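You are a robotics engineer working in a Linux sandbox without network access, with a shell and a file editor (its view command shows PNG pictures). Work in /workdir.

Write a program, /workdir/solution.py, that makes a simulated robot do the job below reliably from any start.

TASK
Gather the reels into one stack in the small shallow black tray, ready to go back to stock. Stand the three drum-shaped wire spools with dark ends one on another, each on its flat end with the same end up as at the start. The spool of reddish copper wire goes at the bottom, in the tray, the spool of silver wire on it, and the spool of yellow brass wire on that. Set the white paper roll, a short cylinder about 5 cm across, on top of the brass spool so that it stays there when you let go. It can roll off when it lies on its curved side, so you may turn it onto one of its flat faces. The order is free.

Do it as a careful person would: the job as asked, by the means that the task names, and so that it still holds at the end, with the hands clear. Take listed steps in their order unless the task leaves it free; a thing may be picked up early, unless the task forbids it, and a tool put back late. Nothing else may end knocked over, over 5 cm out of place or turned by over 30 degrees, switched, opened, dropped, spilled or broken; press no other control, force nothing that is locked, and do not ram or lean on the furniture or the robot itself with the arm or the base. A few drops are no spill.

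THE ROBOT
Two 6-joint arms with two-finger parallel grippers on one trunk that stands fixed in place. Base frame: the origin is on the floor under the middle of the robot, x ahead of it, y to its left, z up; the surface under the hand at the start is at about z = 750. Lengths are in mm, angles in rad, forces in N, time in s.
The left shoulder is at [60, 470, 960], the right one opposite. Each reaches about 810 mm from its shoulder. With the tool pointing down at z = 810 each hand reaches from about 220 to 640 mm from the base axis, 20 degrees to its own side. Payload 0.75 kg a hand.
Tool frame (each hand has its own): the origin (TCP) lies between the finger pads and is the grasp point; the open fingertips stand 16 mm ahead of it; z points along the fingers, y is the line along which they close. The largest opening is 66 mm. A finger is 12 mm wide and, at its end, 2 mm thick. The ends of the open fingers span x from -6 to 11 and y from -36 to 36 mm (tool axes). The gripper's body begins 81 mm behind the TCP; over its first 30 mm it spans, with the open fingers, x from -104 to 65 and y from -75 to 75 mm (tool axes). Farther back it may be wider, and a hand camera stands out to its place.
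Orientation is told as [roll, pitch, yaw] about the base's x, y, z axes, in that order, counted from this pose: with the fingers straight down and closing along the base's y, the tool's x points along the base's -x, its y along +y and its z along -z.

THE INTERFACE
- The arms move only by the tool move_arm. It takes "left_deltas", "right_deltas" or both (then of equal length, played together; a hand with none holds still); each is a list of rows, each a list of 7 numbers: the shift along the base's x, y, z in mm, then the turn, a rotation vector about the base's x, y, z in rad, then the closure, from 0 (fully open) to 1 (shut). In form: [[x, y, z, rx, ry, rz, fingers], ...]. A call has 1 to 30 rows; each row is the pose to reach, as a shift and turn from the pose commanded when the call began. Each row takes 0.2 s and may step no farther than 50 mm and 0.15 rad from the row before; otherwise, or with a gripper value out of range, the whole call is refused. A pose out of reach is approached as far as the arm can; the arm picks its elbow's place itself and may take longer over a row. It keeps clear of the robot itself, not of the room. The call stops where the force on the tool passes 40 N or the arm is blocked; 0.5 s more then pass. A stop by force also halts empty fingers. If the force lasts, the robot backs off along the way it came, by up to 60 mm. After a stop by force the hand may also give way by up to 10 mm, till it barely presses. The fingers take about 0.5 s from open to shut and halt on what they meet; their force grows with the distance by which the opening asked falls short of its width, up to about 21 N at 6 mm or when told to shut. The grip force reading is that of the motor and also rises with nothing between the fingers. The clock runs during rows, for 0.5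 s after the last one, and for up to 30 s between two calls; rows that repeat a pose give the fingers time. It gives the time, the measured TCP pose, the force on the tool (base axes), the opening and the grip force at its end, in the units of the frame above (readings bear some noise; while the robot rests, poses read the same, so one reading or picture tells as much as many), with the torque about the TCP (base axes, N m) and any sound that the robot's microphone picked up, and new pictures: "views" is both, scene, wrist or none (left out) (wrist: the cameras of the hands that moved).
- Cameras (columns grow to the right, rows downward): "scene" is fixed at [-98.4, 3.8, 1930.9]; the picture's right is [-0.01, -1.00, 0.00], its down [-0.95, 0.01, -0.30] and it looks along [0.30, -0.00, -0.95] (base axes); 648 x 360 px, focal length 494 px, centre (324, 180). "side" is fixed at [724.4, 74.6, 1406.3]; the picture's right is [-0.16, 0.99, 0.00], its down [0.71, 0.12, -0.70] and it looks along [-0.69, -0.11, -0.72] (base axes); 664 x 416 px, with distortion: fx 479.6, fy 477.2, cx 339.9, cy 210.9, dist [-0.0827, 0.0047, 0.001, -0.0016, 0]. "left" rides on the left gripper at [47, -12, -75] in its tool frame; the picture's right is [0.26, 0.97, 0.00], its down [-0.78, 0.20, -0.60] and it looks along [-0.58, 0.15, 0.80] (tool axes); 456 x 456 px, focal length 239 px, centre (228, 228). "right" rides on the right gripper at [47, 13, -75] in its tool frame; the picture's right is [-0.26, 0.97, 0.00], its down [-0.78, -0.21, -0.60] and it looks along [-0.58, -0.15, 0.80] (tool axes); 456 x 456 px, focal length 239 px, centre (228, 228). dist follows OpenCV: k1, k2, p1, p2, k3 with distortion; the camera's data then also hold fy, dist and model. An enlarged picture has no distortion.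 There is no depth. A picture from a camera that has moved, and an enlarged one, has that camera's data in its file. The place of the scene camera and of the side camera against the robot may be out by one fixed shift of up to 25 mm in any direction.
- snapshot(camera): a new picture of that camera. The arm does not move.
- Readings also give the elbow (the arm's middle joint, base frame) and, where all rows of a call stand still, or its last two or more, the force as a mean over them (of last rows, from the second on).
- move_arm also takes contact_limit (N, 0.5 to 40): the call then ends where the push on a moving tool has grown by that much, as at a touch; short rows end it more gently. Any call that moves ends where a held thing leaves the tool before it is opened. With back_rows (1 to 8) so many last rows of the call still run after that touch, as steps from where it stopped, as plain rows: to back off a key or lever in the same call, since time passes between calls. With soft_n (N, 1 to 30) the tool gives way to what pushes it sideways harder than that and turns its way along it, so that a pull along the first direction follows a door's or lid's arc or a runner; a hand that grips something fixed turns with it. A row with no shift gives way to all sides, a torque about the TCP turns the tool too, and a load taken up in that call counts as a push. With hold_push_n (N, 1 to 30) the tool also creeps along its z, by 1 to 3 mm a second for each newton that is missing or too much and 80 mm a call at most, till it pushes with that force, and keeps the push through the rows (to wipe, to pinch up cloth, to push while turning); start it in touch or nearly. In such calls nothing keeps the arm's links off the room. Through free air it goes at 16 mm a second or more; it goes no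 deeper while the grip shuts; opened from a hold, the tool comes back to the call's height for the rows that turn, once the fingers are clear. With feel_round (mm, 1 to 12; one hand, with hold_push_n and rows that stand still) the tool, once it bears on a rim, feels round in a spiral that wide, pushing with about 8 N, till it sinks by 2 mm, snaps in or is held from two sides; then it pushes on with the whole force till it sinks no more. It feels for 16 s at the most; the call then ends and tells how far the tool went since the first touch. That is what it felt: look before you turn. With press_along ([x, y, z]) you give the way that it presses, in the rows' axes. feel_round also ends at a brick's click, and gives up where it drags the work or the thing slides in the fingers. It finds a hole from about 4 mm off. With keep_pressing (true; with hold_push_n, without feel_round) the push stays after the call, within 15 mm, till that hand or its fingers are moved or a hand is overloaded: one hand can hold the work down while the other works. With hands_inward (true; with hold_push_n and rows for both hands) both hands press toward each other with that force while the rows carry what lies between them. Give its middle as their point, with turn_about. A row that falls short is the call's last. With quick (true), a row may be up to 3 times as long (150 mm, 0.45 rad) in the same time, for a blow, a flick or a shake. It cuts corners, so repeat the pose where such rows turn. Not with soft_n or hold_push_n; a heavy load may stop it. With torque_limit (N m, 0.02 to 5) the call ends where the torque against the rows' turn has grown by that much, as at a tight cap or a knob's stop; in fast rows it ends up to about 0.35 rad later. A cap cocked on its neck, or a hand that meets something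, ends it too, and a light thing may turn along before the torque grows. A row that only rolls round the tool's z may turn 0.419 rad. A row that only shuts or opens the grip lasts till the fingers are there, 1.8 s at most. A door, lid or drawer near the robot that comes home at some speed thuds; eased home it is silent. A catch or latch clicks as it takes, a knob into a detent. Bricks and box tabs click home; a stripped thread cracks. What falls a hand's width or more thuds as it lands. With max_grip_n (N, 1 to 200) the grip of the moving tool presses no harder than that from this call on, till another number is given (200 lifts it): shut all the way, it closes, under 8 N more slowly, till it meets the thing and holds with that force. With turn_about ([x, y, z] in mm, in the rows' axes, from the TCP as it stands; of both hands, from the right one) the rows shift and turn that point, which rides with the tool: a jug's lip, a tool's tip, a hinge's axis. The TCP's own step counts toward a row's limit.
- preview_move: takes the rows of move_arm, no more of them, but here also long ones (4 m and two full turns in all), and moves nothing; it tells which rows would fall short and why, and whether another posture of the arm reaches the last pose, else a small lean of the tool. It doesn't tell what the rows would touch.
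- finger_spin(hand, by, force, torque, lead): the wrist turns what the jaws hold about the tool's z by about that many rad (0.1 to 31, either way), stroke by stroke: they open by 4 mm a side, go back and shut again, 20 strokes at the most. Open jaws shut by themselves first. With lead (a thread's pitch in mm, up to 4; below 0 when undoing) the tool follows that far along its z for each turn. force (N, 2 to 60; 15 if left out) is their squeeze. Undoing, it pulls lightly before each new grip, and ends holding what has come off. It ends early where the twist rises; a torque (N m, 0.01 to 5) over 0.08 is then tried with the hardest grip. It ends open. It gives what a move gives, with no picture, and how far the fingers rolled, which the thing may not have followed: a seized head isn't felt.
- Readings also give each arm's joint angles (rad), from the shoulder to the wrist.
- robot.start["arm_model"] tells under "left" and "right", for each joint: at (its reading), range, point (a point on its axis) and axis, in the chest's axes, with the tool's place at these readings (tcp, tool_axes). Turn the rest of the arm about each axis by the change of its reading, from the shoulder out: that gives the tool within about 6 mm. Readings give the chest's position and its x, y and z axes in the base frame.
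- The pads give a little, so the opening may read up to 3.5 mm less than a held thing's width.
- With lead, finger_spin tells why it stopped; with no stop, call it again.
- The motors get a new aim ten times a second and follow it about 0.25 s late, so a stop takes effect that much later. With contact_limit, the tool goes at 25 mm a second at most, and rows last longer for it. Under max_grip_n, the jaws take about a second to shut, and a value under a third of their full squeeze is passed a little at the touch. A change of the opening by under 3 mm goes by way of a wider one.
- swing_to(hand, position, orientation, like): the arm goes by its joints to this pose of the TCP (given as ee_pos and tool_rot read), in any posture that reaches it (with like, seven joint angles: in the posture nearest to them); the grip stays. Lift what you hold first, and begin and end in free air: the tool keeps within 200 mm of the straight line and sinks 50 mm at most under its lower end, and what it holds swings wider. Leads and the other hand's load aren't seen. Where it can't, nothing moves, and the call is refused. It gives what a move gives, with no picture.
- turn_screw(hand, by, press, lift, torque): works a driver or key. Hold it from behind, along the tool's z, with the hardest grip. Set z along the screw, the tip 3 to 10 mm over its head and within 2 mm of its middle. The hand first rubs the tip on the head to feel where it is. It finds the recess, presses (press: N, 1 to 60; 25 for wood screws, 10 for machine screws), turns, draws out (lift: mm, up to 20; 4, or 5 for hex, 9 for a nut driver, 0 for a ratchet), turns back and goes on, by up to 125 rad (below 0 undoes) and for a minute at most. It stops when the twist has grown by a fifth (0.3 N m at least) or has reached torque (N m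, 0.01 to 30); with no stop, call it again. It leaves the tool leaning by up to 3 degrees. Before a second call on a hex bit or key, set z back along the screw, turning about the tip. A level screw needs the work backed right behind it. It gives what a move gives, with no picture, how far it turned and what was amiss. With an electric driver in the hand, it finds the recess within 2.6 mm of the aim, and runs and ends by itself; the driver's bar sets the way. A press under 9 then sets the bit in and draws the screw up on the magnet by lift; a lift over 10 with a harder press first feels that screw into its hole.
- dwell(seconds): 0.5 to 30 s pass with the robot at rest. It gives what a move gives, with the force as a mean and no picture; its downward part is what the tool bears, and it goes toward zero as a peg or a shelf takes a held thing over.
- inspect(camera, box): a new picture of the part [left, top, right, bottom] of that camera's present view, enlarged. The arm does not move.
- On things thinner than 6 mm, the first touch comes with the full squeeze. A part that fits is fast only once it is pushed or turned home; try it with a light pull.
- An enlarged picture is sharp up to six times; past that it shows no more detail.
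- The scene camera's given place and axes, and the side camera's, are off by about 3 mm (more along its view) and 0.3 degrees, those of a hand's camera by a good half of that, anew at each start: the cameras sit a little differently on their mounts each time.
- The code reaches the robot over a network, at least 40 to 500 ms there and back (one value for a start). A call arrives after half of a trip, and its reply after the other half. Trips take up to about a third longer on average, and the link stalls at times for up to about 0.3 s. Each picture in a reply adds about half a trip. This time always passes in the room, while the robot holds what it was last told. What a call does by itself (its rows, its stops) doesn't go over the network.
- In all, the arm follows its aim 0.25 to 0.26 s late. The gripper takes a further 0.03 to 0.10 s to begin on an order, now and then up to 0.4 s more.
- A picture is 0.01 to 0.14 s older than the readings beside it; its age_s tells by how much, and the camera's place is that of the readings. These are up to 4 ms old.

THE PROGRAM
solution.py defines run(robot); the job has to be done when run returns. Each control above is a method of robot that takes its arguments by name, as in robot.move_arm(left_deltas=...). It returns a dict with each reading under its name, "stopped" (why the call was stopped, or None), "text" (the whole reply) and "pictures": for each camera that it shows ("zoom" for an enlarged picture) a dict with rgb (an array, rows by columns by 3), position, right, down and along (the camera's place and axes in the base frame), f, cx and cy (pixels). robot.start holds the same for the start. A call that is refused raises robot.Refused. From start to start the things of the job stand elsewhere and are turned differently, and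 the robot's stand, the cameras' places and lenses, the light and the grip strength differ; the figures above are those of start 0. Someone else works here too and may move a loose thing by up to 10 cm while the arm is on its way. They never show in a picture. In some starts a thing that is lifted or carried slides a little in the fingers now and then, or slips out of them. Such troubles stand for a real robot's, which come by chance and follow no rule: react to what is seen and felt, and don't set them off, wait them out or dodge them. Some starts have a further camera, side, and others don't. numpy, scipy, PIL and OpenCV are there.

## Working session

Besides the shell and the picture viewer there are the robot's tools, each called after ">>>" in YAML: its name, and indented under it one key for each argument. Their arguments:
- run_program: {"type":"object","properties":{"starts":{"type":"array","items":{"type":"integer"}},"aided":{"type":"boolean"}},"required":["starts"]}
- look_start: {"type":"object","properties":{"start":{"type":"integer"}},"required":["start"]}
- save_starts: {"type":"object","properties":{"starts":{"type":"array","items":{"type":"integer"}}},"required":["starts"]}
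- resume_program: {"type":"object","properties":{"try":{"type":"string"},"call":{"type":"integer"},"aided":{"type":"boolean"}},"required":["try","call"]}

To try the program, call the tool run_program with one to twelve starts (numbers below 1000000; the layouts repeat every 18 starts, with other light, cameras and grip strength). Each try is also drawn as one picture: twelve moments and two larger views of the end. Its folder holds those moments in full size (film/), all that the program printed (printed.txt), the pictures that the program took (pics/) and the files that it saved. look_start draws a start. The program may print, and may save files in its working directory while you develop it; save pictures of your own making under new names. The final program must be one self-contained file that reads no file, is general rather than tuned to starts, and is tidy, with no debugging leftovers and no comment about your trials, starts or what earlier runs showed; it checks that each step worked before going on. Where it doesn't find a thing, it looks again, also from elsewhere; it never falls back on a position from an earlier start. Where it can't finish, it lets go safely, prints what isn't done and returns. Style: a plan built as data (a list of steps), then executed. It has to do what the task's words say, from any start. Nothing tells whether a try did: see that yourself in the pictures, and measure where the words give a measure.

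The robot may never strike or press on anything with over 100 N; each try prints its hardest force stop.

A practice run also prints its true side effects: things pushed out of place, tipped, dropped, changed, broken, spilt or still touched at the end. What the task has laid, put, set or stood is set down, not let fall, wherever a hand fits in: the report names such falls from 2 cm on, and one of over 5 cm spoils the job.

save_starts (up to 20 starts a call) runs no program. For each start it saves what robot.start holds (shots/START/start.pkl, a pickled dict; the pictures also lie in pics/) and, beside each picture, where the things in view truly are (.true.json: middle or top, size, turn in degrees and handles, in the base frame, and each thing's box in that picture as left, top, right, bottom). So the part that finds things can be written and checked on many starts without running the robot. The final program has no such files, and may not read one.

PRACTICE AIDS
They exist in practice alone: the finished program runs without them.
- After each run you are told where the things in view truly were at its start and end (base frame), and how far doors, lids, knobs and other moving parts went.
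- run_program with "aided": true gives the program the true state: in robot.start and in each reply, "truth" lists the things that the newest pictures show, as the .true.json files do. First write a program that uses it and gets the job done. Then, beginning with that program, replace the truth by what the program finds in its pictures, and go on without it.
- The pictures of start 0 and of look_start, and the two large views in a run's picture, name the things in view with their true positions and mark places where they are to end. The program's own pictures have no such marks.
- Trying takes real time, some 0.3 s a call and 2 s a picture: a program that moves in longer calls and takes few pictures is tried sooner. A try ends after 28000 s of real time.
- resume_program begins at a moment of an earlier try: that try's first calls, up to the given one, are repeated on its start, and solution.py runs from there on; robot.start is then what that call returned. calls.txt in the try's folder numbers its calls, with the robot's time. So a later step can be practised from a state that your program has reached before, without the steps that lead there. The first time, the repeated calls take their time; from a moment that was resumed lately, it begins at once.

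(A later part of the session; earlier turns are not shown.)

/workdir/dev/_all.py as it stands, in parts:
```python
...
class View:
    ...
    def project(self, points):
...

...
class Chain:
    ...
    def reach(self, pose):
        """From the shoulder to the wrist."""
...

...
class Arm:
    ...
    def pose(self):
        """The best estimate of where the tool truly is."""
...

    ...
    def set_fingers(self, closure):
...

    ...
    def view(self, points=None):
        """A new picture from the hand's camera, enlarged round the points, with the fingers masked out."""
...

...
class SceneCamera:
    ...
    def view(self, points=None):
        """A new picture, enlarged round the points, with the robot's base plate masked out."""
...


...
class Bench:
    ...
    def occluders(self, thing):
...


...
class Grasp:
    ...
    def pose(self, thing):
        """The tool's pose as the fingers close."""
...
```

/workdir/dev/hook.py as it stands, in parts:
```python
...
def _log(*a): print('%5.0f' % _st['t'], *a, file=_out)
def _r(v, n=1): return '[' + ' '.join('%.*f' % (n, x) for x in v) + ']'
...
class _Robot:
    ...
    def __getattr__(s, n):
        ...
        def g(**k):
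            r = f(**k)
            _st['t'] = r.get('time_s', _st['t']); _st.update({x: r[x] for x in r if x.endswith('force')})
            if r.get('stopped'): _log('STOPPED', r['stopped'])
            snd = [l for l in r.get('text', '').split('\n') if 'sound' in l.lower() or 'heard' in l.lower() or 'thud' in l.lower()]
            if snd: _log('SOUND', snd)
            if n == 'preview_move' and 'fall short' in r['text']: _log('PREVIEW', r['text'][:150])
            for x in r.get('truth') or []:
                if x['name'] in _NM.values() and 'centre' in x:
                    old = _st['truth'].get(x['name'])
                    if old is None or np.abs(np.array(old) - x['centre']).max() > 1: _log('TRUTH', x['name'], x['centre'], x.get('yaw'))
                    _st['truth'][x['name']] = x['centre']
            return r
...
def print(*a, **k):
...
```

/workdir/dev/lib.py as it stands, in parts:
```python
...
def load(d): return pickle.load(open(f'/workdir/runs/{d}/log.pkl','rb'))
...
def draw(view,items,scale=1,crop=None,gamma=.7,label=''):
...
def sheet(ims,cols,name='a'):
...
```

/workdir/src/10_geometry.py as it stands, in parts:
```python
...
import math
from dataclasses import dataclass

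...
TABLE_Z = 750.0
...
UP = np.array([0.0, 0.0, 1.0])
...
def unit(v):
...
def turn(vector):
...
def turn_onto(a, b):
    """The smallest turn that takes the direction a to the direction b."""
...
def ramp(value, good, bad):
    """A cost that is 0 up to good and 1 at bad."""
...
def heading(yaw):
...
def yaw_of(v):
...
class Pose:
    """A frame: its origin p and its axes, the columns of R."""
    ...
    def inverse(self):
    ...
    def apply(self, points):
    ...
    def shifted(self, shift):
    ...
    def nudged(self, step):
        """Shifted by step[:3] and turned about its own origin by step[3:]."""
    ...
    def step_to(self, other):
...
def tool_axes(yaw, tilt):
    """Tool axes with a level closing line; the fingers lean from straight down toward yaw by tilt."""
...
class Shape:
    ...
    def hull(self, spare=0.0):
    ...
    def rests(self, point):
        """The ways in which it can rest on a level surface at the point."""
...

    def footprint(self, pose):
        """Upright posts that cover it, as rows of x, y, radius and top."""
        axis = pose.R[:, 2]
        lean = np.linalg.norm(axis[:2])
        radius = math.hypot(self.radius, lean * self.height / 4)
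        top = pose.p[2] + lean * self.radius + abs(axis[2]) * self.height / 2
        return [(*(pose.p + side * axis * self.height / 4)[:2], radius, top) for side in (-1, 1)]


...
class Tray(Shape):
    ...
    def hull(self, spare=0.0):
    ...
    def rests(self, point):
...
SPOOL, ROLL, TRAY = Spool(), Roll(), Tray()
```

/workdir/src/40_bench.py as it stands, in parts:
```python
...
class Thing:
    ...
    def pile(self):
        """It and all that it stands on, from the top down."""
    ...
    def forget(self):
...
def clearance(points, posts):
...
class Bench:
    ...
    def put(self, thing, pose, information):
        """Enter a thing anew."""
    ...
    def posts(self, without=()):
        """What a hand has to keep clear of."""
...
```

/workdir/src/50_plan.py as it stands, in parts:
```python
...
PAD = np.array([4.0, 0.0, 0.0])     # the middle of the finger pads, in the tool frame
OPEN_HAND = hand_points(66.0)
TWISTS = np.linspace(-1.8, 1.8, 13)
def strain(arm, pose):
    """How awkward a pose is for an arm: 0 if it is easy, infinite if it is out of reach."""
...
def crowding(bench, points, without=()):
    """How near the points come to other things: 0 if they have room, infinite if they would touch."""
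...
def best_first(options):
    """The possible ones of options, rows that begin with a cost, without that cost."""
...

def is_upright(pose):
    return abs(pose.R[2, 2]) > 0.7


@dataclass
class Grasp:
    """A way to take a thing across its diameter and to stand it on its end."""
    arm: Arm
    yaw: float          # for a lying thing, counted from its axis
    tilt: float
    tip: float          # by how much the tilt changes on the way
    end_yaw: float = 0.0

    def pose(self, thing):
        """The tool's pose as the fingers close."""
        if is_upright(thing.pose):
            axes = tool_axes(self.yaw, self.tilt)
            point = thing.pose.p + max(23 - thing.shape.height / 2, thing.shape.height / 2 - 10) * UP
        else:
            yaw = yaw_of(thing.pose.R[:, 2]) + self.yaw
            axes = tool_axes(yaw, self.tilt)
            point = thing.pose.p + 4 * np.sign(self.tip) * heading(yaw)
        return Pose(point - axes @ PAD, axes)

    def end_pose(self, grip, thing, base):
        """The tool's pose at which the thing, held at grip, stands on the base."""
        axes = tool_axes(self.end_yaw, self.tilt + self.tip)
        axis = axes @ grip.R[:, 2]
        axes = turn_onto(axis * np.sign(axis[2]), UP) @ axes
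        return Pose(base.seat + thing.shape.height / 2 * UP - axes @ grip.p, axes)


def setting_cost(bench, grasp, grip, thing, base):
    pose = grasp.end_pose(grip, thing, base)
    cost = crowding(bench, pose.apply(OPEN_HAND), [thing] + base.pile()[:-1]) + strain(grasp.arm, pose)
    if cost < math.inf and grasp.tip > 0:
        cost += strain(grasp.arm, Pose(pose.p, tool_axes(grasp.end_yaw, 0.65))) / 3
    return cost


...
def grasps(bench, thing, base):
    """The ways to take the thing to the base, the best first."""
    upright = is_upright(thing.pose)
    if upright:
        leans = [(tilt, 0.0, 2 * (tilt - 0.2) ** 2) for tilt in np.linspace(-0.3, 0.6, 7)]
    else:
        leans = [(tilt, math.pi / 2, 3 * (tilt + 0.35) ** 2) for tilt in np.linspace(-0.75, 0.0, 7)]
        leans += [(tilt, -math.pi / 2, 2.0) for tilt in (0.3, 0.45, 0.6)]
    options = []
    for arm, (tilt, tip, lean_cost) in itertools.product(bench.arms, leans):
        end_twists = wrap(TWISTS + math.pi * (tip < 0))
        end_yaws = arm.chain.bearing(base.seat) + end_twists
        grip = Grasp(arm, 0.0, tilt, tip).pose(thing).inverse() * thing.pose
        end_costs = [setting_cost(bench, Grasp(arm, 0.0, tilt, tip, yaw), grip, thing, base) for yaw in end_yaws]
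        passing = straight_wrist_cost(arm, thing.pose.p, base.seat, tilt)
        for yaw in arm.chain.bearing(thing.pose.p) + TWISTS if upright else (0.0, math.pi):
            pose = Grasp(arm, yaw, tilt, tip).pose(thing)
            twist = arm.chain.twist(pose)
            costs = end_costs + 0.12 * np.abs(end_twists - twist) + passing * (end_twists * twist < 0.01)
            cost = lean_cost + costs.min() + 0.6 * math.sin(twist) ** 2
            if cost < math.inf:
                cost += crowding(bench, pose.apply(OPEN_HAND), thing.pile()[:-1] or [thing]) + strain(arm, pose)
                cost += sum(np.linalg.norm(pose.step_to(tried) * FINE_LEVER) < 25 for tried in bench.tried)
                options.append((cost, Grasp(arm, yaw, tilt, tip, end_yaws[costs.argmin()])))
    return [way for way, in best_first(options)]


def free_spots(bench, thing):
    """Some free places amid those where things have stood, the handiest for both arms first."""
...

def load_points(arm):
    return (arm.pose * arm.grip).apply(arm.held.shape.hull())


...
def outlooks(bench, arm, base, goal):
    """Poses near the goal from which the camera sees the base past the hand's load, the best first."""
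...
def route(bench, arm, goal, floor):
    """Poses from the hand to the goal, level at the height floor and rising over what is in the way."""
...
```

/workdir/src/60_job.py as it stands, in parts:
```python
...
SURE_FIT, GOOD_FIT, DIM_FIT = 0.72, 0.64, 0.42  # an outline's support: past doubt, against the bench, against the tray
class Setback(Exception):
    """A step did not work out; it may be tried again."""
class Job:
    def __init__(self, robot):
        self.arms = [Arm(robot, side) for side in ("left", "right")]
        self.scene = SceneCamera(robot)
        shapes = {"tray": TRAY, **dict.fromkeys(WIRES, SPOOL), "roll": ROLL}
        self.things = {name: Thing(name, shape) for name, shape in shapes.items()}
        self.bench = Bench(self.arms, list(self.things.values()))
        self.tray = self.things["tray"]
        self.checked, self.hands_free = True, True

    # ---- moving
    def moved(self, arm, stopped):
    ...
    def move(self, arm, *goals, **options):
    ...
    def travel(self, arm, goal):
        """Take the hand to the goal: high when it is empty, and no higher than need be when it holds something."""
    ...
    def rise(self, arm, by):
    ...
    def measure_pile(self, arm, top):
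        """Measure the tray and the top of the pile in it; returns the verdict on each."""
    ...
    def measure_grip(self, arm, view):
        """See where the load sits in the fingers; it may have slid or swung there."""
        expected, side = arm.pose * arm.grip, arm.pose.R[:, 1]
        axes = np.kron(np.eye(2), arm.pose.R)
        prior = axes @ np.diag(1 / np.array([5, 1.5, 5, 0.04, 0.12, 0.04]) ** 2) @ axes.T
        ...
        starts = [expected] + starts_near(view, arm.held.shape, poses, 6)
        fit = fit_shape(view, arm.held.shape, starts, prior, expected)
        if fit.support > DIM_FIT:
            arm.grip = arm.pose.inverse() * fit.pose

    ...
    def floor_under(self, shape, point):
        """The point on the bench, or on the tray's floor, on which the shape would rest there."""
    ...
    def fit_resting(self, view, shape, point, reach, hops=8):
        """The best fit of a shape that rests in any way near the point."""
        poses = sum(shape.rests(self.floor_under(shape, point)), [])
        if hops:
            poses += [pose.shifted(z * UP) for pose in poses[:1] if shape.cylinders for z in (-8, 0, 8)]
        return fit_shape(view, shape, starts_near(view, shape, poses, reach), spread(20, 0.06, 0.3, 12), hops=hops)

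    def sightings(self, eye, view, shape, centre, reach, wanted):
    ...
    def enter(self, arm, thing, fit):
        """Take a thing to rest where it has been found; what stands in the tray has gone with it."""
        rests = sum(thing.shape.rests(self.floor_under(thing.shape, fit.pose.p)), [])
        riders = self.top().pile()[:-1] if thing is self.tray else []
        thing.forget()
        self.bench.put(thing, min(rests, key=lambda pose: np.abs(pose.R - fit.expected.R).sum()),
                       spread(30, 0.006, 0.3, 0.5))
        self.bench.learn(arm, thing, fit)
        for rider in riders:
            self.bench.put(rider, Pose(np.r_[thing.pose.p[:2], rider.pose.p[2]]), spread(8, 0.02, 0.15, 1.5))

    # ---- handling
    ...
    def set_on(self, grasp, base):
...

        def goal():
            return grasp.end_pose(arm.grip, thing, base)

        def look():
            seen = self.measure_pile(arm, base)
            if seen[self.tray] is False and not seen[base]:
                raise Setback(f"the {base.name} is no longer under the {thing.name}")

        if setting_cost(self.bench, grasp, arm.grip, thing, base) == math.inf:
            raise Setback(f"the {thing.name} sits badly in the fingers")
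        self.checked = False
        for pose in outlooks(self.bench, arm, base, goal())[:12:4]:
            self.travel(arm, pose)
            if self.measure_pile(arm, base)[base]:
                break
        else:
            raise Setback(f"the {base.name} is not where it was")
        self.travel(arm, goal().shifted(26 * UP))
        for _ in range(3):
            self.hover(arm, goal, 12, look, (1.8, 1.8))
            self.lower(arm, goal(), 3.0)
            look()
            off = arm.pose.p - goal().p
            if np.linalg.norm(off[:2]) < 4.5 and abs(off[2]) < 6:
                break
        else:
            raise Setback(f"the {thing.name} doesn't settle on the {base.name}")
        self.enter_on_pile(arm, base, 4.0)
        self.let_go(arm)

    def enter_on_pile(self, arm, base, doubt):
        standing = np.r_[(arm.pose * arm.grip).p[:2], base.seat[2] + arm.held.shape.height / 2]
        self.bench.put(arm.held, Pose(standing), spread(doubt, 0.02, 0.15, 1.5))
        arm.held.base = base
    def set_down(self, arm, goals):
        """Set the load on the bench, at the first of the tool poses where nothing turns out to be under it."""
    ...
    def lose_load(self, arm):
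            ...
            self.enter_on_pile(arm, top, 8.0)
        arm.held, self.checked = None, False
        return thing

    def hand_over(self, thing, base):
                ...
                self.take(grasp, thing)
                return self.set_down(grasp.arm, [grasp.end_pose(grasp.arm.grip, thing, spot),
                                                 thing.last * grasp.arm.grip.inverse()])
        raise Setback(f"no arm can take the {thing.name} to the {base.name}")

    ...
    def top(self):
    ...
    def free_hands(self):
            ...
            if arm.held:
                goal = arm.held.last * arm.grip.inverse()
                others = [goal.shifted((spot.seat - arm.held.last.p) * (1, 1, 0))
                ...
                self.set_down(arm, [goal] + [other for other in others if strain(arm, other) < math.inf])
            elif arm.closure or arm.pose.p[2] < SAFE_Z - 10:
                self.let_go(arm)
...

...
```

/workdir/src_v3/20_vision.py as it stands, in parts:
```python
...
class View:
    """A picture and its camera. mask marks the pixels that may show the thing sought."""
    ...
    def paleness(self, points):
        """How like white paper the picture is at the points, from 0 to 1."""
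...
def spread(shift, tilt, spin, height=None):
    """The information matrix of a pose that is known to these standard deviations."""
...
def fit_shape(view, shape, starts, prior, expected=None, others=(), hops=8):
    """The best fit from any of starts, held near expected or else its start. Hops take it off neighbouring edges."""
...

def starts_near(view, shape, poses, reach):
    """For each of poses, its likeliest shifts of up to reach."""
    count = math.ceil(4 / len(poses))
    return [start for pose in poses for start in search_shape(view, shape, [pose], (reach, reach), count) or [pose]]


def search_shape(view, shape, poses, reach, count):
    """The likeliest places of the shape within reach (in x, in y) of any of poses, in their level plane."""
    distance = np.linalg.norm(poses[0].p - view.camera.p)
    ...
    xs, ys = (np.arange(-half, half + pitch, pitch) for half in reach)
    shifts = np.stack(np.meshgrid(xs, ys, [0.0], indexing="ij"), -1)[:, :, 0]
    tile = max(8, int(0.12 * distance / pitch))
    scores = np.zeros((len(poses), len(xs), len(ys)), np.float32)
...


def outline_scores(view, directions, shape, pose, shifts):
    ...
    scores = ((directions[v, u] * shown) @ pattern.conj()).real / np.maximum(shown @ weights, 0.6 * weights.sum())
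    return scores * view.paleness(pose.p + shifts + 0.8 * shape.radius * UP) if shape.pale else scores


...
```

View /workdir/view/a.png

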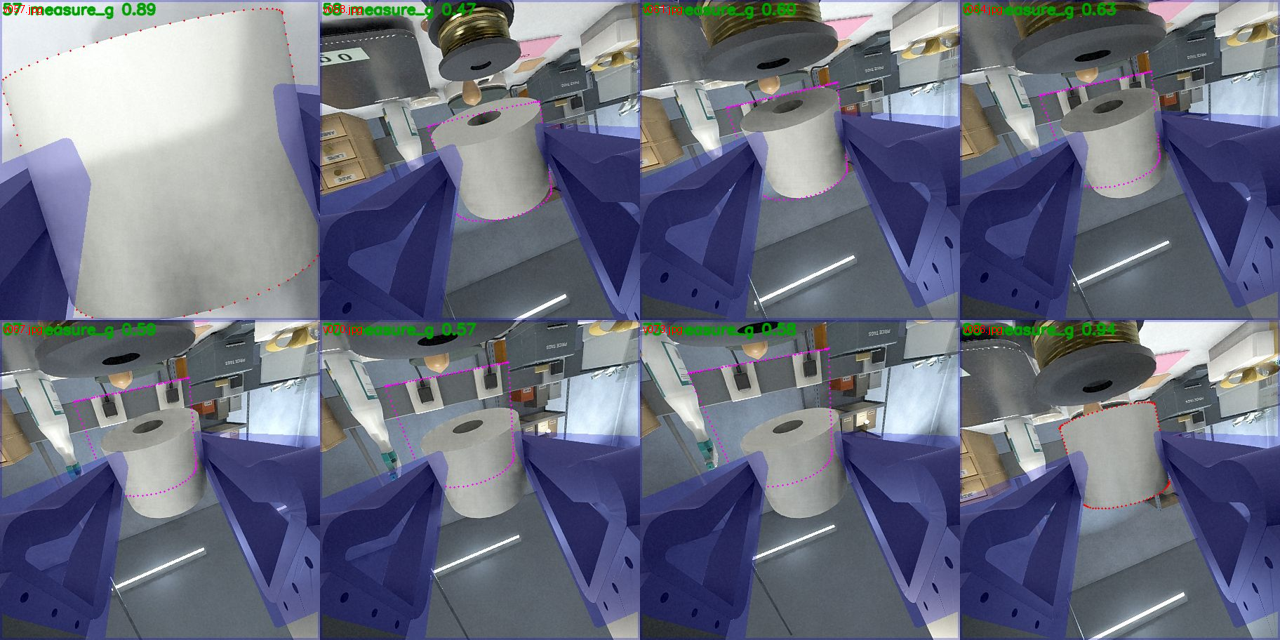

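```bash
cd /workdir; cat > dev/an53.py <<'E'
import re,sys,glob,numpy as np
S={'Spool':[],'Roll':[]}
for d in sorted(sum((glob.glob('/workdir/runs/'+a) for a in sys.argv[1:]),[])):
    for l in open(d+'/out.txt'):
        m=re.match(r'\s*(\d+)\s+(v\d+) measure_grip (\w+)\s+sup (\S+) seen (\S+) d \[(.*?)\] \[(.*?)\]',l)
        if m:
            s=float(m[4]); a=np.array(m[6].split(),float); b=np.array(m[7].split(),float); S[m[3]].append(s)
            if s<(.58 if m[3]=='Spool' else .72) or np.linalg.norm(a)>2.5 or np.linalg.norm(b)>3: print(d[-11:],m[1],m[2],m[3],s,m[5],a,b)
for k,v in S.items(): print(k,len(v),np.percentile(v,[0,5,25,50,75,100]))
E
python3 dev/an53.py '010_*' '011_*'
```

```text
010_start22 70 v015 Spool 0.57 0.82 [-0. -0. -0.] [-0.  -0.1  0. ]
010_start22 74 v017 Spool 0.57 0.83 [-0.1  0.   0.1] [-0.   0.1 -0. ]
010_start22 77 v019 Spool 0.52 0.83 [ 0.1 -0.  -0. ] [ 0.   0.1 -0. ]
010_start22 113 v029 Spool 0.56 0.79 [-0.1  0.   0.1] [-0.  -0.1 -0. ]
010_start22 116 v032 Spool 0.51 0.79 [ 0. -0. -0.] [-0.1 -0.1 -0. ]
010_start23 52 v014 Spool 0.68 0.88 [ 2.5  0.6 -3.3] [  2.4 -17.4  -0.1]
010_start23 56 v016 Spool 0.56 0.86 [ 0.1 -0.1 -0.2] [ 0.1 -0.5  0. ]
010_start23 94 v031 Spool 0.51 0.84 [-0.1 -0.1  0.1] [-0.1  0.3 -0. ]
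010_start24 88 v020 Spool 0.55 0.79 [ 0.  -0.2 -0.1] [-0.2  0.  -0. ]
010_start24 130 v033 Spool 0.57 0.83 [-0.2  0.3  0.3] [0.5 0.1 0. ]
010_start24 164 v041 Spool 0.71 0.84 [ 0.5 -0.5 -3.3] [-5.1 -7.5 -0. ]
010_start24 234 v061 Roll 0.7 0.69 [-6.3 -1.2 -3.6] [ 0.6  2.8 -0.1]
010_start24 237 v064 Roll 0.93 0.70 [6.2 1.2 3.9] [-0.6 -2.9  0. ]
010_start24 242 v070 Roll 0.71 0.69 [-2.2 -0.5 -1.6] [-0.1  2.4 -0. ]
010_start25 82 v023 Spool 0.57 0.84 [ 0.2  0.1 -0.2] [ 0.2 -0.3  0. ]
010_start26 71 v014 Spool 0.59 0.86 [ 2.7 -0.9 -5.7] [ -5.5 -17.6   0. ]
010_start26 76 v016 Spool 0.5 0.85 [ 0.1 -0.1 -0.2] [-0.2 -0.3 -0. ]
010_start26 79 v018 Spool 0.46 0.86 [ 0.  -0.1 -0. ] [-0.2 -0.1 -0. ]
010_start26 228 v058 Roll 0.92 0.76 [-2.8 -0.1 -0.2] [ 0.1 -1.3  0. ]
010_start26 238 v064 Roll 0.58 0.76 [0.7 0.  0.8] [-0.  -2.2  0. ]
010_start27 77 v020 Spool 0.56 0.82 [ 0.   0.  -0.1] [0.1 0.1 0. ]
010_start27 114 v026 Spool 0.54 0.78 [-1.6  0.   0.2] [-0.3  0.2  0. ]
010_start27 128 v033 Spool 0.56 0.77 [ 0.  -0.1  0. ] [-0.2  0.  -0. ]
010_start28 184 v043 Spool 0.3 0.76 [ 1.9 -0.1  3.4] [ 0.  -1.6  0. ]
010_start28 189 v045 Spool 0.3 0.73 [2.6 0.3 4.6] [-1.7  2.   0. ]
010_start28 196 v047 Spool 0.61 0.86 [ 1.4  0.4 -4.3] [  3.2 -11.9  -0.1]
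010_start28 239 v054 Spool 0.21 0.64 [3.1 2.1 3.8] [-1.4  1.5 -0. ]
010_start28 242 v055 Spool 0.27 0.77 [2.8 0.7 3.4] [ 0.4 -3.1  0.1]
010_start28 248 v057 Spool 0.32 0.87 [ 2.3  1.  -6.6] [  3.7 -12.7   0. ]
010_start28 255 v059 Spool 0.62 0.85 [ 1.4  0.6 -3. ] [  2.8 -11.4  -0.1]
010_start29 74 v019 Spool 0.56 0.83 [ 0.1  0.  -0. ] [ 0.  0. -0.]
010_start29 157 v036 Spool 0.53 0.81 [-0.1 -0.   0.1] [-0.1  0.1  0. ]
010_start29 252 v064 Roll 0.62 0.79 [0.3 0.2 0.5] [ 0.4 -3.6 -0. ]
011_start23 55 v016 Spool 0.56 0.82 [-0. -0.  0.] [0.1 0.1 0. ]
011_start23 58 v018 Spool 0.53 0.82 [ 0.1  0.  -0.1] [ 0.  -0.1 -0. ]
011_start23 88 v028 Spool 0.55 0.84 [-0.1 -0.   0.1] [-0.   0.2 -0. ]
011_start23 92 v031 Spool 0.49 0.82 [ 0.   0.1 -0. ] [0.3 0.1 0. ]
011_start23 153 v052 Roll 0.7 0.69 [-0.7  1.3  0.5] [ 0.3  0.1 -0.2]
011_start23 171 v059 Roll 0.58 0.78 [ 0.2 -0.   0.1] [-0.2 -1.1  0. ]
011_start30 59 v016 Spool 0.57 0.82 [-0.1  0.   0.1] [ 0.1 -0.2  0. ]
011_start30 62 v018 Spool 0.52 0.82 [ 0.1  0.  -0.1] [-0.  0. -0.]
011_start30 66 v020 Spool 0.49 0.81 [-0. -0. -0.] [0.2 0.1 0. ]
011_start30 96 v030 Spool 0.54 0.83 [-0.   0.   0.1] [ 0.1  0.1 -0. ]
011_start30 98 v033 Spool 0.48 0.83 [-0.  0.  0.] [-0.  0. -0.]
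011_start30 208 v064 Roll 0.6 0.77 [-0.6  0.5 -0.4] [-1.6 -4.  -0.1]
011_start31 297 v071 Roll 0.92 0.77 [-3.1 -0.9  0.1] [-0.2 -0.1  0. ]
011_start31 304 v077 Roll 0.69 0.76 [-2.4  0.5 -1.8] [-0.4 -2.3 -0. ]
011_start32 86 v019 Spool 0.55 0.84 [ 0.1 -0.1 -0.1] [ 0. -0.  0.]
011_start32 245 v063 Roll 0.73 0.66 [-6.8 -1.1 -4. ] [-0.6  4.  -0.1]
011_start32 248 v066 Roll 0.61 0.67 [ 0.4 -0.4  0.1] [1.2 0.4 0. ]
011_start32 251 v069 Roll 0.76 0.68 [ 0.7  0.2 -0.1] [-1.2  2.8 -0.1]
011_start34 95 v025 Spool 0.57 0.81 [-0. -0. -0.] [-0.  0. -0.]
011_start34 100 v028 Spool 0.56 0.81 [-0.1 -0.   0. ] [-0.1 -0.1  0. ]
011_start34 102 v031 Spool 0.52 0.81 [-0.1 -0.1  0.1] [-0.1  0.2  0. ]
011_start34 187 v057 Roll 0.84 0.57 [-0.5 -2.7 -0. ] [-0.1  0.   0.4]
011_start35 84 v018 Spool 0.57 0.83 [ 0.1  0.  -0. ] [ 0. -0. -0.]
011_start35 86 v020 Spool 0.54 0.82 [ 0.  -0.1 -0. ] [-0.1 -0.2  0. ]
011_start35 255 v058 Roll 0.47 0.72 [ 0.6 -0.4  1.3] [ 0.5  4.  -0.1]
011_start35 260 v061 Roll 0.6 0.79 [-4.7 -2.5 -4. ] [-1.1  4.3 -0.1]
011_start35 263 v064 Roll 0.63 0.83 [ 3.1 -1.2 -5.5] [-0.   3.7 -0.2]
011_start35 266 v067 Roll 0.59 0.87 [ 1.6  0.  -5.8] [-0.5  3.9 -0.2]
011_start35 269 v070 Roll 0.57 0.90 [-0.4 -0.6 -5.9] [-0.3  4.  -0.3]
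011_start35 272 v073 Roll 0.58 0.91 [-4.5 -2.5 -4.6] [ 0.1  3.4 -0.4]
011_start35 340 v083 Roll 0.93 0.72 [ 2.2  0.7 -1.1] [ 0.2 -0.2 -0. ]
011_start36 110 v031 Spool 0.56 0.83 [-0.   0.   0.1] [ 0.  0. -0.]
011_start36 199 v057 Roll 0.95 0.77 [-2.5 -0.1 -0.3] [ 0.3 -1.1  0. ]
011_start36 203 v060 Roll 0.58 0.76 [-1.6  0.  -1.9] [-0.9 -0.6 -0. ]
011_start37 70 v013 Spool 0.57 0.82 [ 0.5 -0.2  0.2] [-0.1  0.2  0. ]
011_start37 93 v018 Spool 0.57 0.82 [ 0.1 -0.  -0.1] [ 0.2 -0.2  0. ]
011_start37 126 v025 Spool 0.64 0.87 [ 1.2  0.5 -3.9] [ 2.8 -7.7 -0.1]
011_start37 135 v031 Spool 0.52 0.86 [ 0.  -0.1 -0. ] [-0.1 -0.2 -0. ]
011_start39 76 v014 Spool 0.83 0.74 [ 0.7 -2.6 -0.4] [-0.2  0.   0. ]
011_start39 91 v017 Spool 0.55 0.84 [-0.1  0.   0. ] [ 0.   0.1 -0. ]
011_start39 94 v019 Spool 0.54 0.84 [ 0.  0. -0.] [ 0.   0.2 -0. ]
011_start39 135 v029 Spool 0.56 0.83 [-0.1 -0.   0.1] [-0.1  0.2 -0. ]
011_start39 189 v046 Spool 0.56 0.79 [ 0.1 -0.1 -0. ] [-0. -0. -0.]
011_start40 85 v023 Spool 0.56 0.83 [ 0.1  0.  -0.1] [-0.  -0.1  0. ]
Spool 251 [0.21  0.52  0.595 0.67  0.735 0.86 ]
Roll 89 [0.47 0.58 0.81 0.89 0.92 0.97]
```

```bash
cd /workdir; python3 - <<'E'
def sub(f,a,b,n=1):
    s=open(f).read(); assert s.count(a)==n,(f,a,s.count(a)); open(f,'w').write(s.replace(a,b))
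G,V,J='src/10_geometry.py','src/20_vision.py','src/60_job.py'
sub(V,'''def starts_near(view, shape, poses, reach):
    """For each of poses, its likeliest shifts of up to reach."""
    count = math.ceil(4 / len(poses))
    return [start for pose in poses for start in search_shape(view, shape, [pose], (reach, reach), count) or [pose]]


def search_shape(view, shape, poses, reach, count):
    """The likeliest places of the shape within reach (in x, in y) of any of poses, in their level plane."""''',
'''def fit_held(view, shape, expected, side):
    """The fit of a thing that is gripped along side: as it sat before, unless it has plainly slid or swung."""
    axes = turn_onto(UP, side)
    both = np.kron(np.eye(2), axes)
    still = fit_shape(view, shape, [expected], both @ spread(1.0, 0.01, 0.015) @ both.T, hops=0)
    if still.support > 0.85:
        return still
    poses = [expected.nudged(np.r_[0, 0, 0, swing * side]) for swing in np.linspace(-0.7, 0.7, 15)]
    starts = [expected] + starts_near(view, shape, poses, 14, axes)
    slid = fit_shape(view, shape, starts, both @ spread(8, 0.03, 0.3, 1.5) @ both.T, expected)
    return slid if slid.score > still.score + 0.06 else still


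def starts_near(view, shape, poses, reach, axes=np.eye(3)):
    """For each of poses, its likeliest shifts of up to reach."""
    count = math.ceil(4 / len(poses))
    return [start for pose in poses
            for start in search_shape(view, shape, [pose], (reach, reach), count, axes) or [pose]]


def search_shape(view, shape, poses, reach, count, axes=np.eye(3)):
    """The likeliest places of the shape within reach of any of poses, along the first two of axes."""''')
sub(V,'''indexing="ij"), -1)[:, :, 0]
''','''indexing="ij"), -1)[:, :, 0] @ axes.T
''')
sub(V,'''    return scores * view.paleness(pose.p + shifts + 0.8 * shape.radius * UP) if shape.pale else scores
''','''    if shape.pale:
        scores = scores * view.paleness(pose.apply(shape.hull(-10)[::6]) + shifts[..., None, :]).mean(-1)
    return scores
''')
s=open(J).read()
a=s.index('        expected, side = arm.pose * arm.grip'); b=s.index('        if fit.support > DIM_FIT:\n            arm.grip')
open(J,'w').write(s[:a]+'        fit = fit_held(view, arm.held.shape, arm.pose * arm.grip, arm.pose.R[:, 1])\n'+s[b:])
E
cat > dev/an54.py <<'E'
# replays the in-hand fits of runs, chaining the new estimate through each carry
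exec(open('/workdir/dev/lib.py').read())
import re
def loadf(f):
    png,mask,focal,centre,cam,sh,starts,prior,exp,others,res,sup=pickle.load(open(f,'rb'))
    v=View(dict(rgb=cv2.imdecode(png,1),f=focal,cx=centre[0]+.5,cy=centre[1]+.5),Pose(*cam)); v.mask=mask
    return v,{'Spool':SPOOL,'Roll':ROLL,'Tray':TRAY}[sh],prior,exp and Pose(*exp),Pose(*res),sup
if __name__=='__main__':
  out=[]
  for d in sorted(sum((glob.glob('/workdir/runs/'+a) for a in sys.argv[2:]),[])):
    rel=None
    for l in open(d+'/out.txt'):
        if ' take ' in l: rel=None
        m=re.match(r'\s*(\d+)\s+v(\d+) measure_grip',l)
        if not m: continue
        v,sh,prior,exp,res,sup=loadf(f'{d}/f{m[2]}.pkl')
        side=np.linalg.eigh(prior[:3,:3])[1][:,-1]
        if rel is not None: exp=v.camera*rel
        t=time.time(); f=fit_held(v,sh,exp,side); t=time.time()-t
        e=exp.step_to(f.pose); o=res.step_to(f.pose)
        rel=v.camera.inverse()*(f.pose if f.support>DIM_FIT else exp)
        out.append((d[-11:],m[2],type(sh).__name__,sup,f.support,f.seen,np.linalg.norm(e[:3]),np.degrees(np.linalg.norm(e[3:])),np.linalg.norm(o[:3]),np.degrees(np.linalg.norm(o[3:])),t,f.pose.p,f.pose.R))
  pickle.dump(out,open(sys.argv[1],'wb'))
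E
cat > dev/an55.py <<'E'
import pickle,numpy as np
O=pickle.load(open('/tmp/h1.pkl','rb'))+pickle.load(open('/tmp/h2.pkl','rb'))
for o in O:
    if o[6]>2.5 or o[7]>3 or o[8]>2 or o[9]>2.5 or o[4]<(.45 if o[2]=='Spool' else .7): print('%s %s %s old %.2f new %.2f seen %.2f | change %.1f %.1f | vs old %.1f %.1f'%o[:10])
print('time',np.mean([o[10] for o in O]))
E
(OMP_NUM_THREADS=1 python3 dev/an54.py /tmp/h1.pkl '010_*' '011_start23' '011_start30' & OMP_NUM_THREADS=1 python3 dev/an54.py /tmp/h2.pkl '011_start3[1-9]' 011_start40; wait); python3 dev/an55.py
```

```text
010_start23 014 Spool old 0.68 new 0.68 seen 0.88 | change 4.2 17.6 | vs old 0.0 0.1
010_start24 041 Spool old 0.71 new 0.71 seen 0.84 | change 3.4 9.1 | vs old 0.0 0.0
010_start24 061 Roll old 0.70 new 0.76 seen 0.70 | change 0.1 0.0 | vs old 7.5 3.0
010_start24 070 Roll old 0.71 new 0.72 seen 0.70 | change 0.1 0.1 | vs old 2.7 2.5
010_start26 014 Spool old 0.59 new 0.59 seen 0.85 | change 6.4 18.5 | vs old 0.0 0.1
010_start26 058 Roll old 0.92 new 0.91 seen 0.76 | change 2.8 1.2 | vs old 0.1 0.0
010_start26 064 Roll old 0.58 new 0.71 seen 0.79 | change 9.1 42.4 | vs old 8.5 44.6
010_start28 043 Spool old 0.30 new 0.70 seen 0.86 | change 6.5 26.1 | vs old 8.9 24.5
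010_start28 045 Spool old 0.30 new 0.60 seen 0.86 | change 0.1 0.0 | vs old 9.9 28.4
010_start28 047 Spool old 0.61 new 0.61 seen 0.85 | change 2.9 13.6 | vs old 0.1 0.2
010_start28 054 Spool old 0.21 new 0.67 seen 0.77 | change 5.8 25.7 | vs old 7.7 27.7
010_start28 055 Spool old 0.27 new 0.66 seen 0.87 | change 0.1 0.1 | vs old 7.4 22.6
010_start28 057 Spool old 0.32 new 0.58 seen 0.86 | change 0.2 0.0 | vs old 3.4 12.5
010_start28 059 Spool old 0.62 new 0.62 seen 0.85 | change 3.0 13.9 | vs old 0.1 0.1
010_start29 064 Roll old 0.62 new 0.58 seen 0.78 | change 1.3 1.2 | vs old 1.9 2.4
011_start23 052 Roll old 0.70 new 0.70 seen 0.69 | change 1.5 0.4 | vs old 0.0 0.0
011_start23 059 Roll old 0.58 new 0.75 seen 0.79 | change 9.0 41.6 | vs old 8.9 42.7
011_start30 064 Roll old 0.60 new 0.52 seen 0.80 | change 0.8 1.4 | vs old 1.6 5.6
011_start31 071 Roll old 0.92 new 0.92 seen 0.77 | change 3.2 0.2 | vs old 0.0 0.0
011_start31 077 Roll old 0.69 new 0.69 seen 0.76 | change 3.0 2.4 | vs old 0.0 0.0
011_start32 063 Roll old 0.73 new 0.67 seen 0.68 | change 0.1 0.1 | vs old 7.9 4.0
011_start32 066 Roll old 0.61 new 0.87 seen 0.69 | change 0.2 0.2 | vs old 7.6 4.3
011_start32 069 Roll old 0.76 new 0.86 seen 0.68 | change 0.1 0.2 | vs old 7.0 7.2
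011_start34 057 Roll old 0.84 new 0.84 seen 0.57 | change 2.7 0.4 | vs old 0.0 0.0
011_start35 058 Roll old 0.47 new 0.92 seen 0.79 | change 5.5 21.8 | vs old 4.9 18.4
011_start35 061 Roll old 0.60 new 0.92 seen 0.80 | change 0.1 0.1 | vs old 11.1 14.1
011_start35 064 Roll old 0.63 new 0.93 seen 0.81 | change 0.0 0.1 | vs old 13.3 11.1
011_start35 067 Roll old 0.59 new 0.92 seen 0.81 | change 0.0 0.0 | vs old 18.0 8.1
011_start35 070 Roll old 0.57 new 0.90 seen 0.80 | change 0.0 0.0 | vs old 23.8 6.4
011_start35 073 Roll old 0.58 new 0.90 seen 0.80 | change 0.0 0.1 | vs old 29.5 7.2
011_start35 083 Roll old 0.93 new 0.92 seen 0.71 | change 2.5 0.3 | vs old 0.1 0.1
011_start36 060 Roll old 0.58 new 0.61 seen 0.77 | change 0.3 3.8 | vs old 2.7 3.2
011_start37 025 Spool old 0.64 new 0.64 seen 0.87 | change 4.1 8.2 | vs old 0.1 0.1
011_start39 014 Spool old 0.83 new 0.82 seen 0.75 | change 2.7 0.2 | vs old 0.0 0.0
time 0.3681029656354119
```

```bash
cd /workdir; cat > dev/an56.py <<'E'
exec(open('/workdir/dev/an54.py').read().split("if __name__")[0])
O=pickle.load(open('/tmp/h1.pkl','rb'))+pickle.load(open('/tmp/h2.pkl','rb')); ims=[]
for o in O:
    if o[0][-2:]+':'+o[1] in sys.argv[1:]:
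        v,sh,prior,exp,res,sup=loadf(f'/workdir/runs/{o[0]}/f{o[1]}.pkl'); p=Pose(o[11],o[12]); c=v.project(p.p); r=np.abs(v.project(p.apply(sh.hull()))-c).max()*1.15
        ims.append(draw(v,[(sh,p,(255,0,0))],crop=(c,r,320),label='%s %s %.2f'%(o[0][-2:],o[1],o[4]),gamma=.8))
sheet(ims,4)
E
python3 dev/an56.py 26:064 23:059 29:064 30:064 31:077 32:063 36:060 24:070
```

```text
(no output)
```

View /workdir/view/a.png

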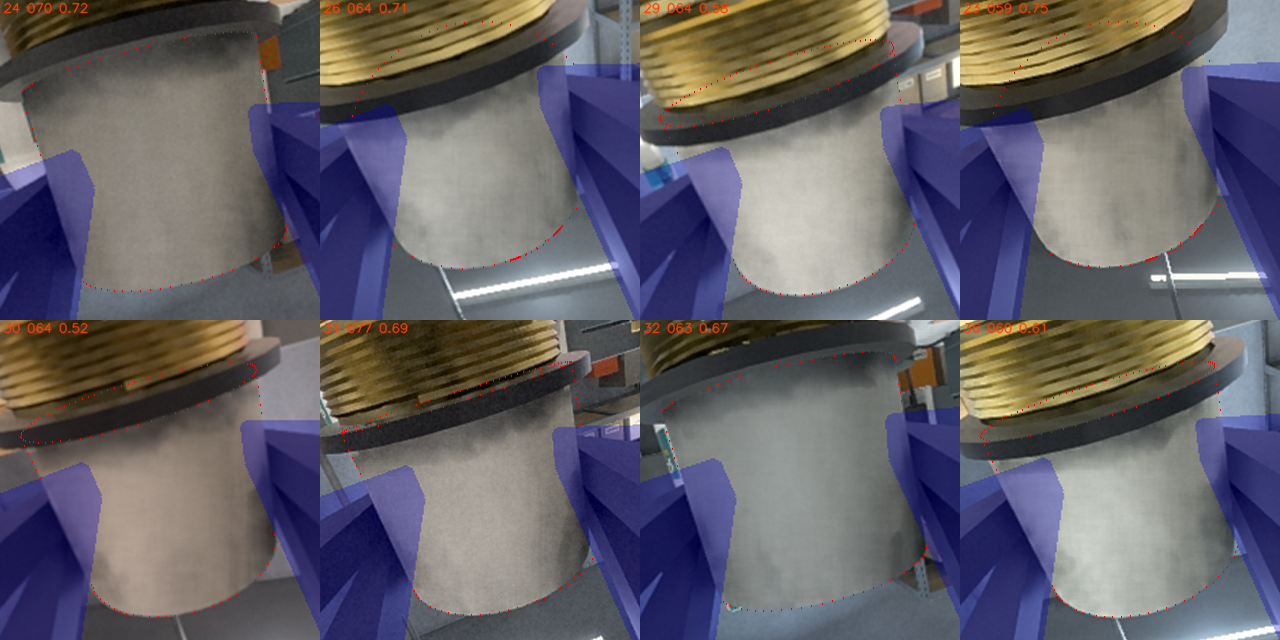

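```bash
cd /workdir; python3 - <<'E'
def sub(f,a,b,n=1):
    s=open(f).read(); assert s.count(a)==n,(f,a,s.count(a)); open(f,'w').write(s.replace(a,b))
G,V,J='src/10_geometry.py','src/20_vision.py','src/60_job.py'
sub(V,'def fit_held(view, shape, expected, side):','def fit_held(view, shape, expected, side, others):')
sub(V,'@ both.T, hops=0)','@ both.T, expected, others, hops=0)')
sub(V,'@ both.T, expected)','@ both.T, expected, others)')
sub(J,'arm.pose * arm.grip, arm.pose.R[:, 1])','arm.pose * arm.grip, arm.pose.R[:, 1], self.bench.occluders(arm.held))')
sub('dev/an54.py','f=fit_held(v,sh,exp,side)','f=fit_held(v,sh,exp,side,occ(d,int(m[2]),v))')
sub('dev/an54.py',"if __name__=='__main__':","""def occ(d,n,v):
    x=pickle.load(open(f'{d}/f{n+1:03d}.pkl','rb'))
    return [({'Spool':SPOOL,'Roll':ROLL}[s],Pose(p,R)) for s,p,R in x[9]] if x[5]=='Tray' and np.allclose(x[4][0],v.camera.p) else []
if __name__=='__main__':""")
E
(OMP_NUM_THREADS=1 python3 dev/an54.py /tmp/h1.pkl '010_*' '011_start23' '011_start30' & OMP_NUM_THREADS=1 python3 dev/an54.py /tmp/h2.pkl '011_start3[1-9]' 011_start40; wait); python3 dev/an55.py | grep -v 'start35\|Spool'; python3 - <<'E'
import pickle,numpy as np
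O=pickle.load(open('/tmp/h1.pkl','rb'))+pickle.load(open('/tmp/h2.pkl','rb'))
for n in('Spool','Roll'): print(n,np.sort([o[4] for o in O if o[2]==n])[:14].round(2))
E
```

```text
010_start24 061 Roll old 0.70 new 0.92 seen 0.39 | change 0.1 0.1 | vs old 7.4 2.9
010_start26 058 Roll old 0.92 new 0.91 seen 0.76 | change 2.8 1.2 | vs old 0.1 0.0
010_start29 064 Roll old 0.62 new 0.90 seen 0.25 | change 0.1 0.0 | vs old 0.7 3.6
011_start23 052 Roll old 0.70 new 0.70 seen 0.69 | change 1.5 0.4 | vs old 0.0 0.0
011_start30 064 Roll old 0.60 new 0.95 seen 0.28 | change 0.1 0.1 | vs old 1.0 4.3
011_start31 071 Roll old 0.92 new 0.92 seen 0.77 | change 3.2 0.2 | vs old 0.0 0.0
011_start31 077 Roll old 0.69 new 0.95 seen 0.25 | change 0.1 0.2 | vs old 3.0 2.5
011_start32 063 Roll old 0.73 new 0.80 seen 0.46 | change 0.1 0.1 | vs old 8.0 4.0
011_start32 066 Roll old 0.61 new 0.87 seen 0.69 | change 0.1 0.1 | vs old 7.5 4.2
011_start32 069 Roll old 0.76 new 0.86 seen 0.68 | change 0.1 0.2 | vs old 7.0 7.2
011_start34 057 Roll old 0.84 new 0.84 seen 0.57 | change 2.7 0.4 | vs old 0.0 0.0
011_start36 060 Roll old 0.58 new 0.94 seen 0.23 | change 0.1 0.1 | vs old 2.4 1.2
time 0.3598636781468111
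Spool [0.45 0.48 0.48 0.49 0.49 0.5  0.51 0.51 0.52 0.53 0.53 0.53 0.53 0.54]
Roll [0.7  0.73 0.77 0.8  0.8  0.81 0.81 0.82 0.83 0.83 0.83 0.84 0.84 0.86]
```

```bash
cd /workdir; python3 - <<'E'
def sub(f,a,b,n=1):
    s=open(f).read(); assert s.count(a)==n,(f,a,s.count(a)); open(f,'w').write(s.replace(a,b))
G,V,B,P,J=['src/'+x for x in ('10_geometry.py','20_vision.py','40_bench.py','50_plan.py','60_job.py')]
sub(G,'''    def footprint(self, pose):
        """Upright posts''','''    def leans(self, point):
        """The ways in which it can lean on a low edge there."""
        return [Pose(point + (self.radius * math.sin(lean) + self.height / 2 * math.cos(lean)) * UP,
                     turn(lean * heading(yaw))) for lean in (0.25, 0.5) for yaw in np.arange(8) * math.pi / 4]

    def footprint(self, pose):
        """Upright posts''')
sub(G,'''    def footprint(self, pose):
        return [(x, y, 2.0''','''    def leans(self, point):
        return []

    def footprint(self, pose):
        return [(x, y, 2.0''')
sub(P,'''def is_upright(pose):
    return abs(pose.R[2, 2]) > 0.7
''','''def is_upright(pose):
    return abs(pose.R[2, 2]) > 0.7


def is_level(pose):
    return abs(pose.R[2, 2]) > math.cos(0.1)
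''')
sub(P,'''    yaw: float          # for a lying thing, counted from its axis
''','''    yaw: float          # for a thing that lies or leans, counted from its axis
''')
sub(P,'''        if is_upright(thing.pose):
            axes = tool_axes(self.yaw, self.tilt)
            point = thing.pose.p + max(23 - thing.shape.height / 2, thing.shape.height / 2 - 10) * UP
        else:
            yaw = yaw_of(thing.pose.R[:, 2]) + self.yaw
            axes = tool_axes(yaw, self.tilt)
            point = thing.pose.p + 4 * np.sign(self.tip) * heading(yaw)
        return Pose(point - axes @ PAD, axes)
''','''        yaw = self.yaw + (0.0 if is_level(thing.pose) else yaw_of(thing.pose.R[:, 2]))
        axes, half = tool_axes(yaw, self.tilt), thing.shape.height / 2
        offset = 4 * np.sign(self.tip) * heading(yaw) if self.tip else max(23 - half, half - 10) * UP
        return Pose(thing.pose.p + offset - axes @ PAD, axes)
''')
sub(P,'''def setting_cost(bench, grasp, grip, thing, base):''','''def setting_cost(bench, grasp, grip, thing, base):
    """How awkward it is to stand the thing, held at grip, on the base."""''')
sub(P,'''    upright = is_upright(thing.pose)
    if upright:
''','''    if is_upright(thing.pose):
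''')
sub(P,'TWISTS if upright else (0.0, math.pi)','TWISTS if is_level(thing.pose) else (0.0, math.pi)')
sub(P,'''def load_points(arm):''','''def put_downs(bench, arm):
    """Tool poses that rest the load on the bench: where it was taken if that is easy, else at free places."""
    thing, options = arm.held, []
    last = thing.last.p * (1, 1, 0) + TABLE_Z * UP
    for place in [last] + [spot.seat for spot in free_spots(bench, thing)]:
        standing, lying = thing.shape.rests(place)
        axis = thing.last.R[:, 2]
        level = axis * (0, 0, 1) if is_upright(thing.last) else axis * (1, 1, 0)
        rest = Pose((standing if is_upright(thing.last) else lying)[0].p, turn_onto(axis, unit(level)) @ thing.last.R)
        ways = []
        for spin in np.linspace(-1.5, 1.5, 7):
            pose = rest.nudged(np.r_[0, 0, 0, spin * UP]) * arm.grip.inverse()
            room = clearance(rest.apply(thing.shape.hull()), bench.posts())
            cost = strain(arm, pose) + crowding(bench, pose.apply(OPEN_HAND)) + 3 * ramp(room, 15, 0) + abs(spin) / 2
            ways.append((cost + np.linalg.norm(place - last) / 200, pose))
        options.append(min(ways, key=lambda way: way[0]))
    return [pose for pose, in best_first(options)] + [thing.last * arm.grip.inverse()]


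def load_points(arm):''')
sub(J,'''            poses += [pose.shifted(z * UP) for pose in poses[:1] if shape.cylinders for z in (-8, 0, 8)]
''','''            poses += [pose.shifted(z * UP) for pose in poses[:1] if shape.cylinders for z in (-8, 0, 8)]
            poses += shape.leans(floor) if self.dropped else []
''')
sub(J,'''        poses = sum(shape.rests(self.floor_under(shape, point)), [])
''','''        floor = self.floor_under(shape, point)
        poses = sum(shape.rests(floor), [])
''')
sub(J,'''        self.checked, self.hands_free = True, True
''','''        self.checked, self.hands_free, self.dropped = True, True, False
''')
sub(J,'''        arm.held, self.checked = None, False
''','''        arm.held, self.checked, self.dropped = None, False, True
''')
sub(J,'''        rests = sum(thing.shape.rests(self.floor_under(thing.shape, fit.pose.p)), [])
        riders = self.top().pile()[:-1] if thing is self.tray else []
        thing.forget()
        self.bench.put(thing, min(rests, key=lambda pose: np.abs(pose.R - fit.expected.R).sum()),
                       spread(30, 0.006, 0.3, 0.5))
''','''        rests = sum(thing.shape.rests(self.floor_under(thing.shape, fit.pose.p)), [])
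        rest = min(rests, key=lambda pose: np.abs(pose.R - fit.expected.R).sum())
        riders = self.top().pile()[:-1] if thing is self.tray else []
        thing.forget()
        if self.dropped and abs(math.asin(fit.pose.R[2, 2]) - math.asin(rest.R[2, 2])) > 0.1:
            self.bench.put(thing, fit.pose, spread(30, 0.1, 0.3, 5))
        else:
            self.bench.put(thing, rest, spread(30, 0.006, 0.3, 0.5))
''')
sub(J,'''        if fit.support > DIM_FIT:
            arm.grip = arm.pose.inverse() * fit.pose
''','''        if fit.support > DIM_FIT:
            arm.grip = arm.pose.inverse() * fit.pose
        elif fit.support < 0.33 and fit.seen > 0.5:
            raise Setback(f"can't see how the {arm.held.name} sits in the fingers")
''')
s=open(J).read()
a=s.index('        def goal():\n            return grasp.end_pose'); b=s.index('        self.travel(arm, goal().shifted(26 * UP))')
s=s[:a]+'''        def goal():
            return grasp.end_pose(arm.grip, thing, base)

        def adapt():
            """A swing in the fingers may call for another heading of the hand."""
            if setting_cost(self.bench, grasp, arm.grip, thing, base) == math.inf:
                ways = [replace(grasp, end_yaw=grasp.end_yaw + spin) for spin in TWISTS]
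                ways = best_first([(setting_cost(self.bench, way, arm.grip, thing, base) + abs(spin), way)
                                   for way, spin in zip(ways, TWISTS)])
                if not ways:
                    raise Setback(f"the {thing.name} sits badly in the fingers")
                grasp.end_yaw = ways[0][0].end_yaw
                return True
            return False

        def look():
            seen = self.measure_pile(arm, base)
            if seen[self.tray] is False and not seen[base]:
                raise Setback(f"the {base.name} is no longer under the {thing.name}")
            if adapt():
                self.rise(arm, 20)
                self.travel(arm, goal().shifted(26 * UP))

        adapt()
        self.checked = False
        for pose in outlooks(self.bench, arm, base, goal())[:12:4]:
            self.travel(arm, pose)
            if self.measure_pile(arm, base)[base]:
                break
        else:
            raise Setback(f"the {base.name} is not where it was")
        adapt()
'''+s[b:]
a=s.index('                goal = arm.held.last * arm.grip.inverse()'); b=s.index('            elif arm.closure or')
s=s[:a]+'                self.set_down(arm, put_downs(self.bench, arm))\n'+s[b:]
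s=s.replace('''                return self.set_down(grasp.arm, [grasp.end_pose(grasp.arm.grip, thing, spot),
                                                 thing.last * grasp.arm.grip.inverse()])''','''                arm = grasp.arm
                return self.set_down(arm, [grasp.end_pose(arm.grip, thing, spot)] + put_downs(self.bench, arm))''')
s=s.replace('''            if np.linalg.norm(off[:2]) < 4.5 and abs(off[2]) < 6:''','''            if np.linalg.norm(off[:2]) < 4.5 and abs(off[2]) < 6 and np.linalg.norm(off[3:]) < 0.15:''').replace('''            off = arm.pose.p - goal().p
''','''            off = arm.pose.step_to(goal())
''')
open(J,'w').write(s)
sub(G,'from dataclasses import dataclass','from dataclasses import dataclass, replace')
E
cat > dev/drop.py <<'E'

# ---- development only: lets the load go at chosen moments, to try the recovery
import random as _rnd
_set_on = Job.set_on; _travel = Job.travel; _d = dict(done=set(), n=0)
def _set_on2(self, grasp, base):
    _d['n'] = 0; _d['base'] = base
    try: return _set_on(self, grasp, base)
    finally: _d['base'] = None
def _travel2(self, arm, goal):
    if arm.held and _d.get('base') and arm.held.name not in _d['done']:
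        rng = _rnd.Random(int(abs(self.tray.pose.p[0])) // 6 * 7 + len(arm.held.name) + _SEED); mode = rng.choice(_MODES)
        _d['n'] += 1
        if mode == 'route' or (mode == 'outlook' and _d['n'] == 2) or (mode == 'over' and _d['n'] == 2):
            _d['done'].add(arm.held.name)
            if mode == 'route':
                r = route(self.bench, arm, goal, min(arm.pose.p[2], goal.p[2])); self.move(arm, *r[:max(1, int(len(r) * rng.uniform(.4, .95)))])
            if mode == 'over': _travel(self, arm, goal)
            _log('FORCED DROP', mode, arm.held.name, _r((arm.pose * arm.grip).p, 0))
            arm.set_fingers(0.0); arm.set_fingers(1.0); self.moved(arm, None)
    return _travel(self, arm, goal)
Job.set_on = _set_on2; Job.travel = _travel2
_SEED = 0; _MODES = ['route', 'outlook', 'outlook', 'over']
E
sed -i "s/_log('TRUTH', x\['name'\], x\['centre'\], x.get('yaw'))/_log('TRUTH', x['name'], x['centre'], x.get('yaw'), x.get('tilt'))/" dev/hook.py
dev/mk.sh dev/hook.py dev/drop.py; python3 dev/sim2.py 1 5 7
```

```text
1655 solution.py
5 bra->(383,183) stretch 545 q5 0.57 spare 0.35 rows 552 high 112 r-0.3/0.30 r-0.3/0.15 l-0.0/0.15 RELAY(335,-15) r+0.3/0.30 r+1.5/-0.12 | 13 cash box  at [ 453. -288.  775.] tilt 0.13
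7 rol->(341,-81) stretch 566 q5 0.36 spare 0.21 rows 520 high 128 l+0.6/-0.15 l+0.9/0.15 l+1.2/0.15 r+0.1/0.00 | 73 bench sca  at [372.  84. 781.] tilt 0.16
```

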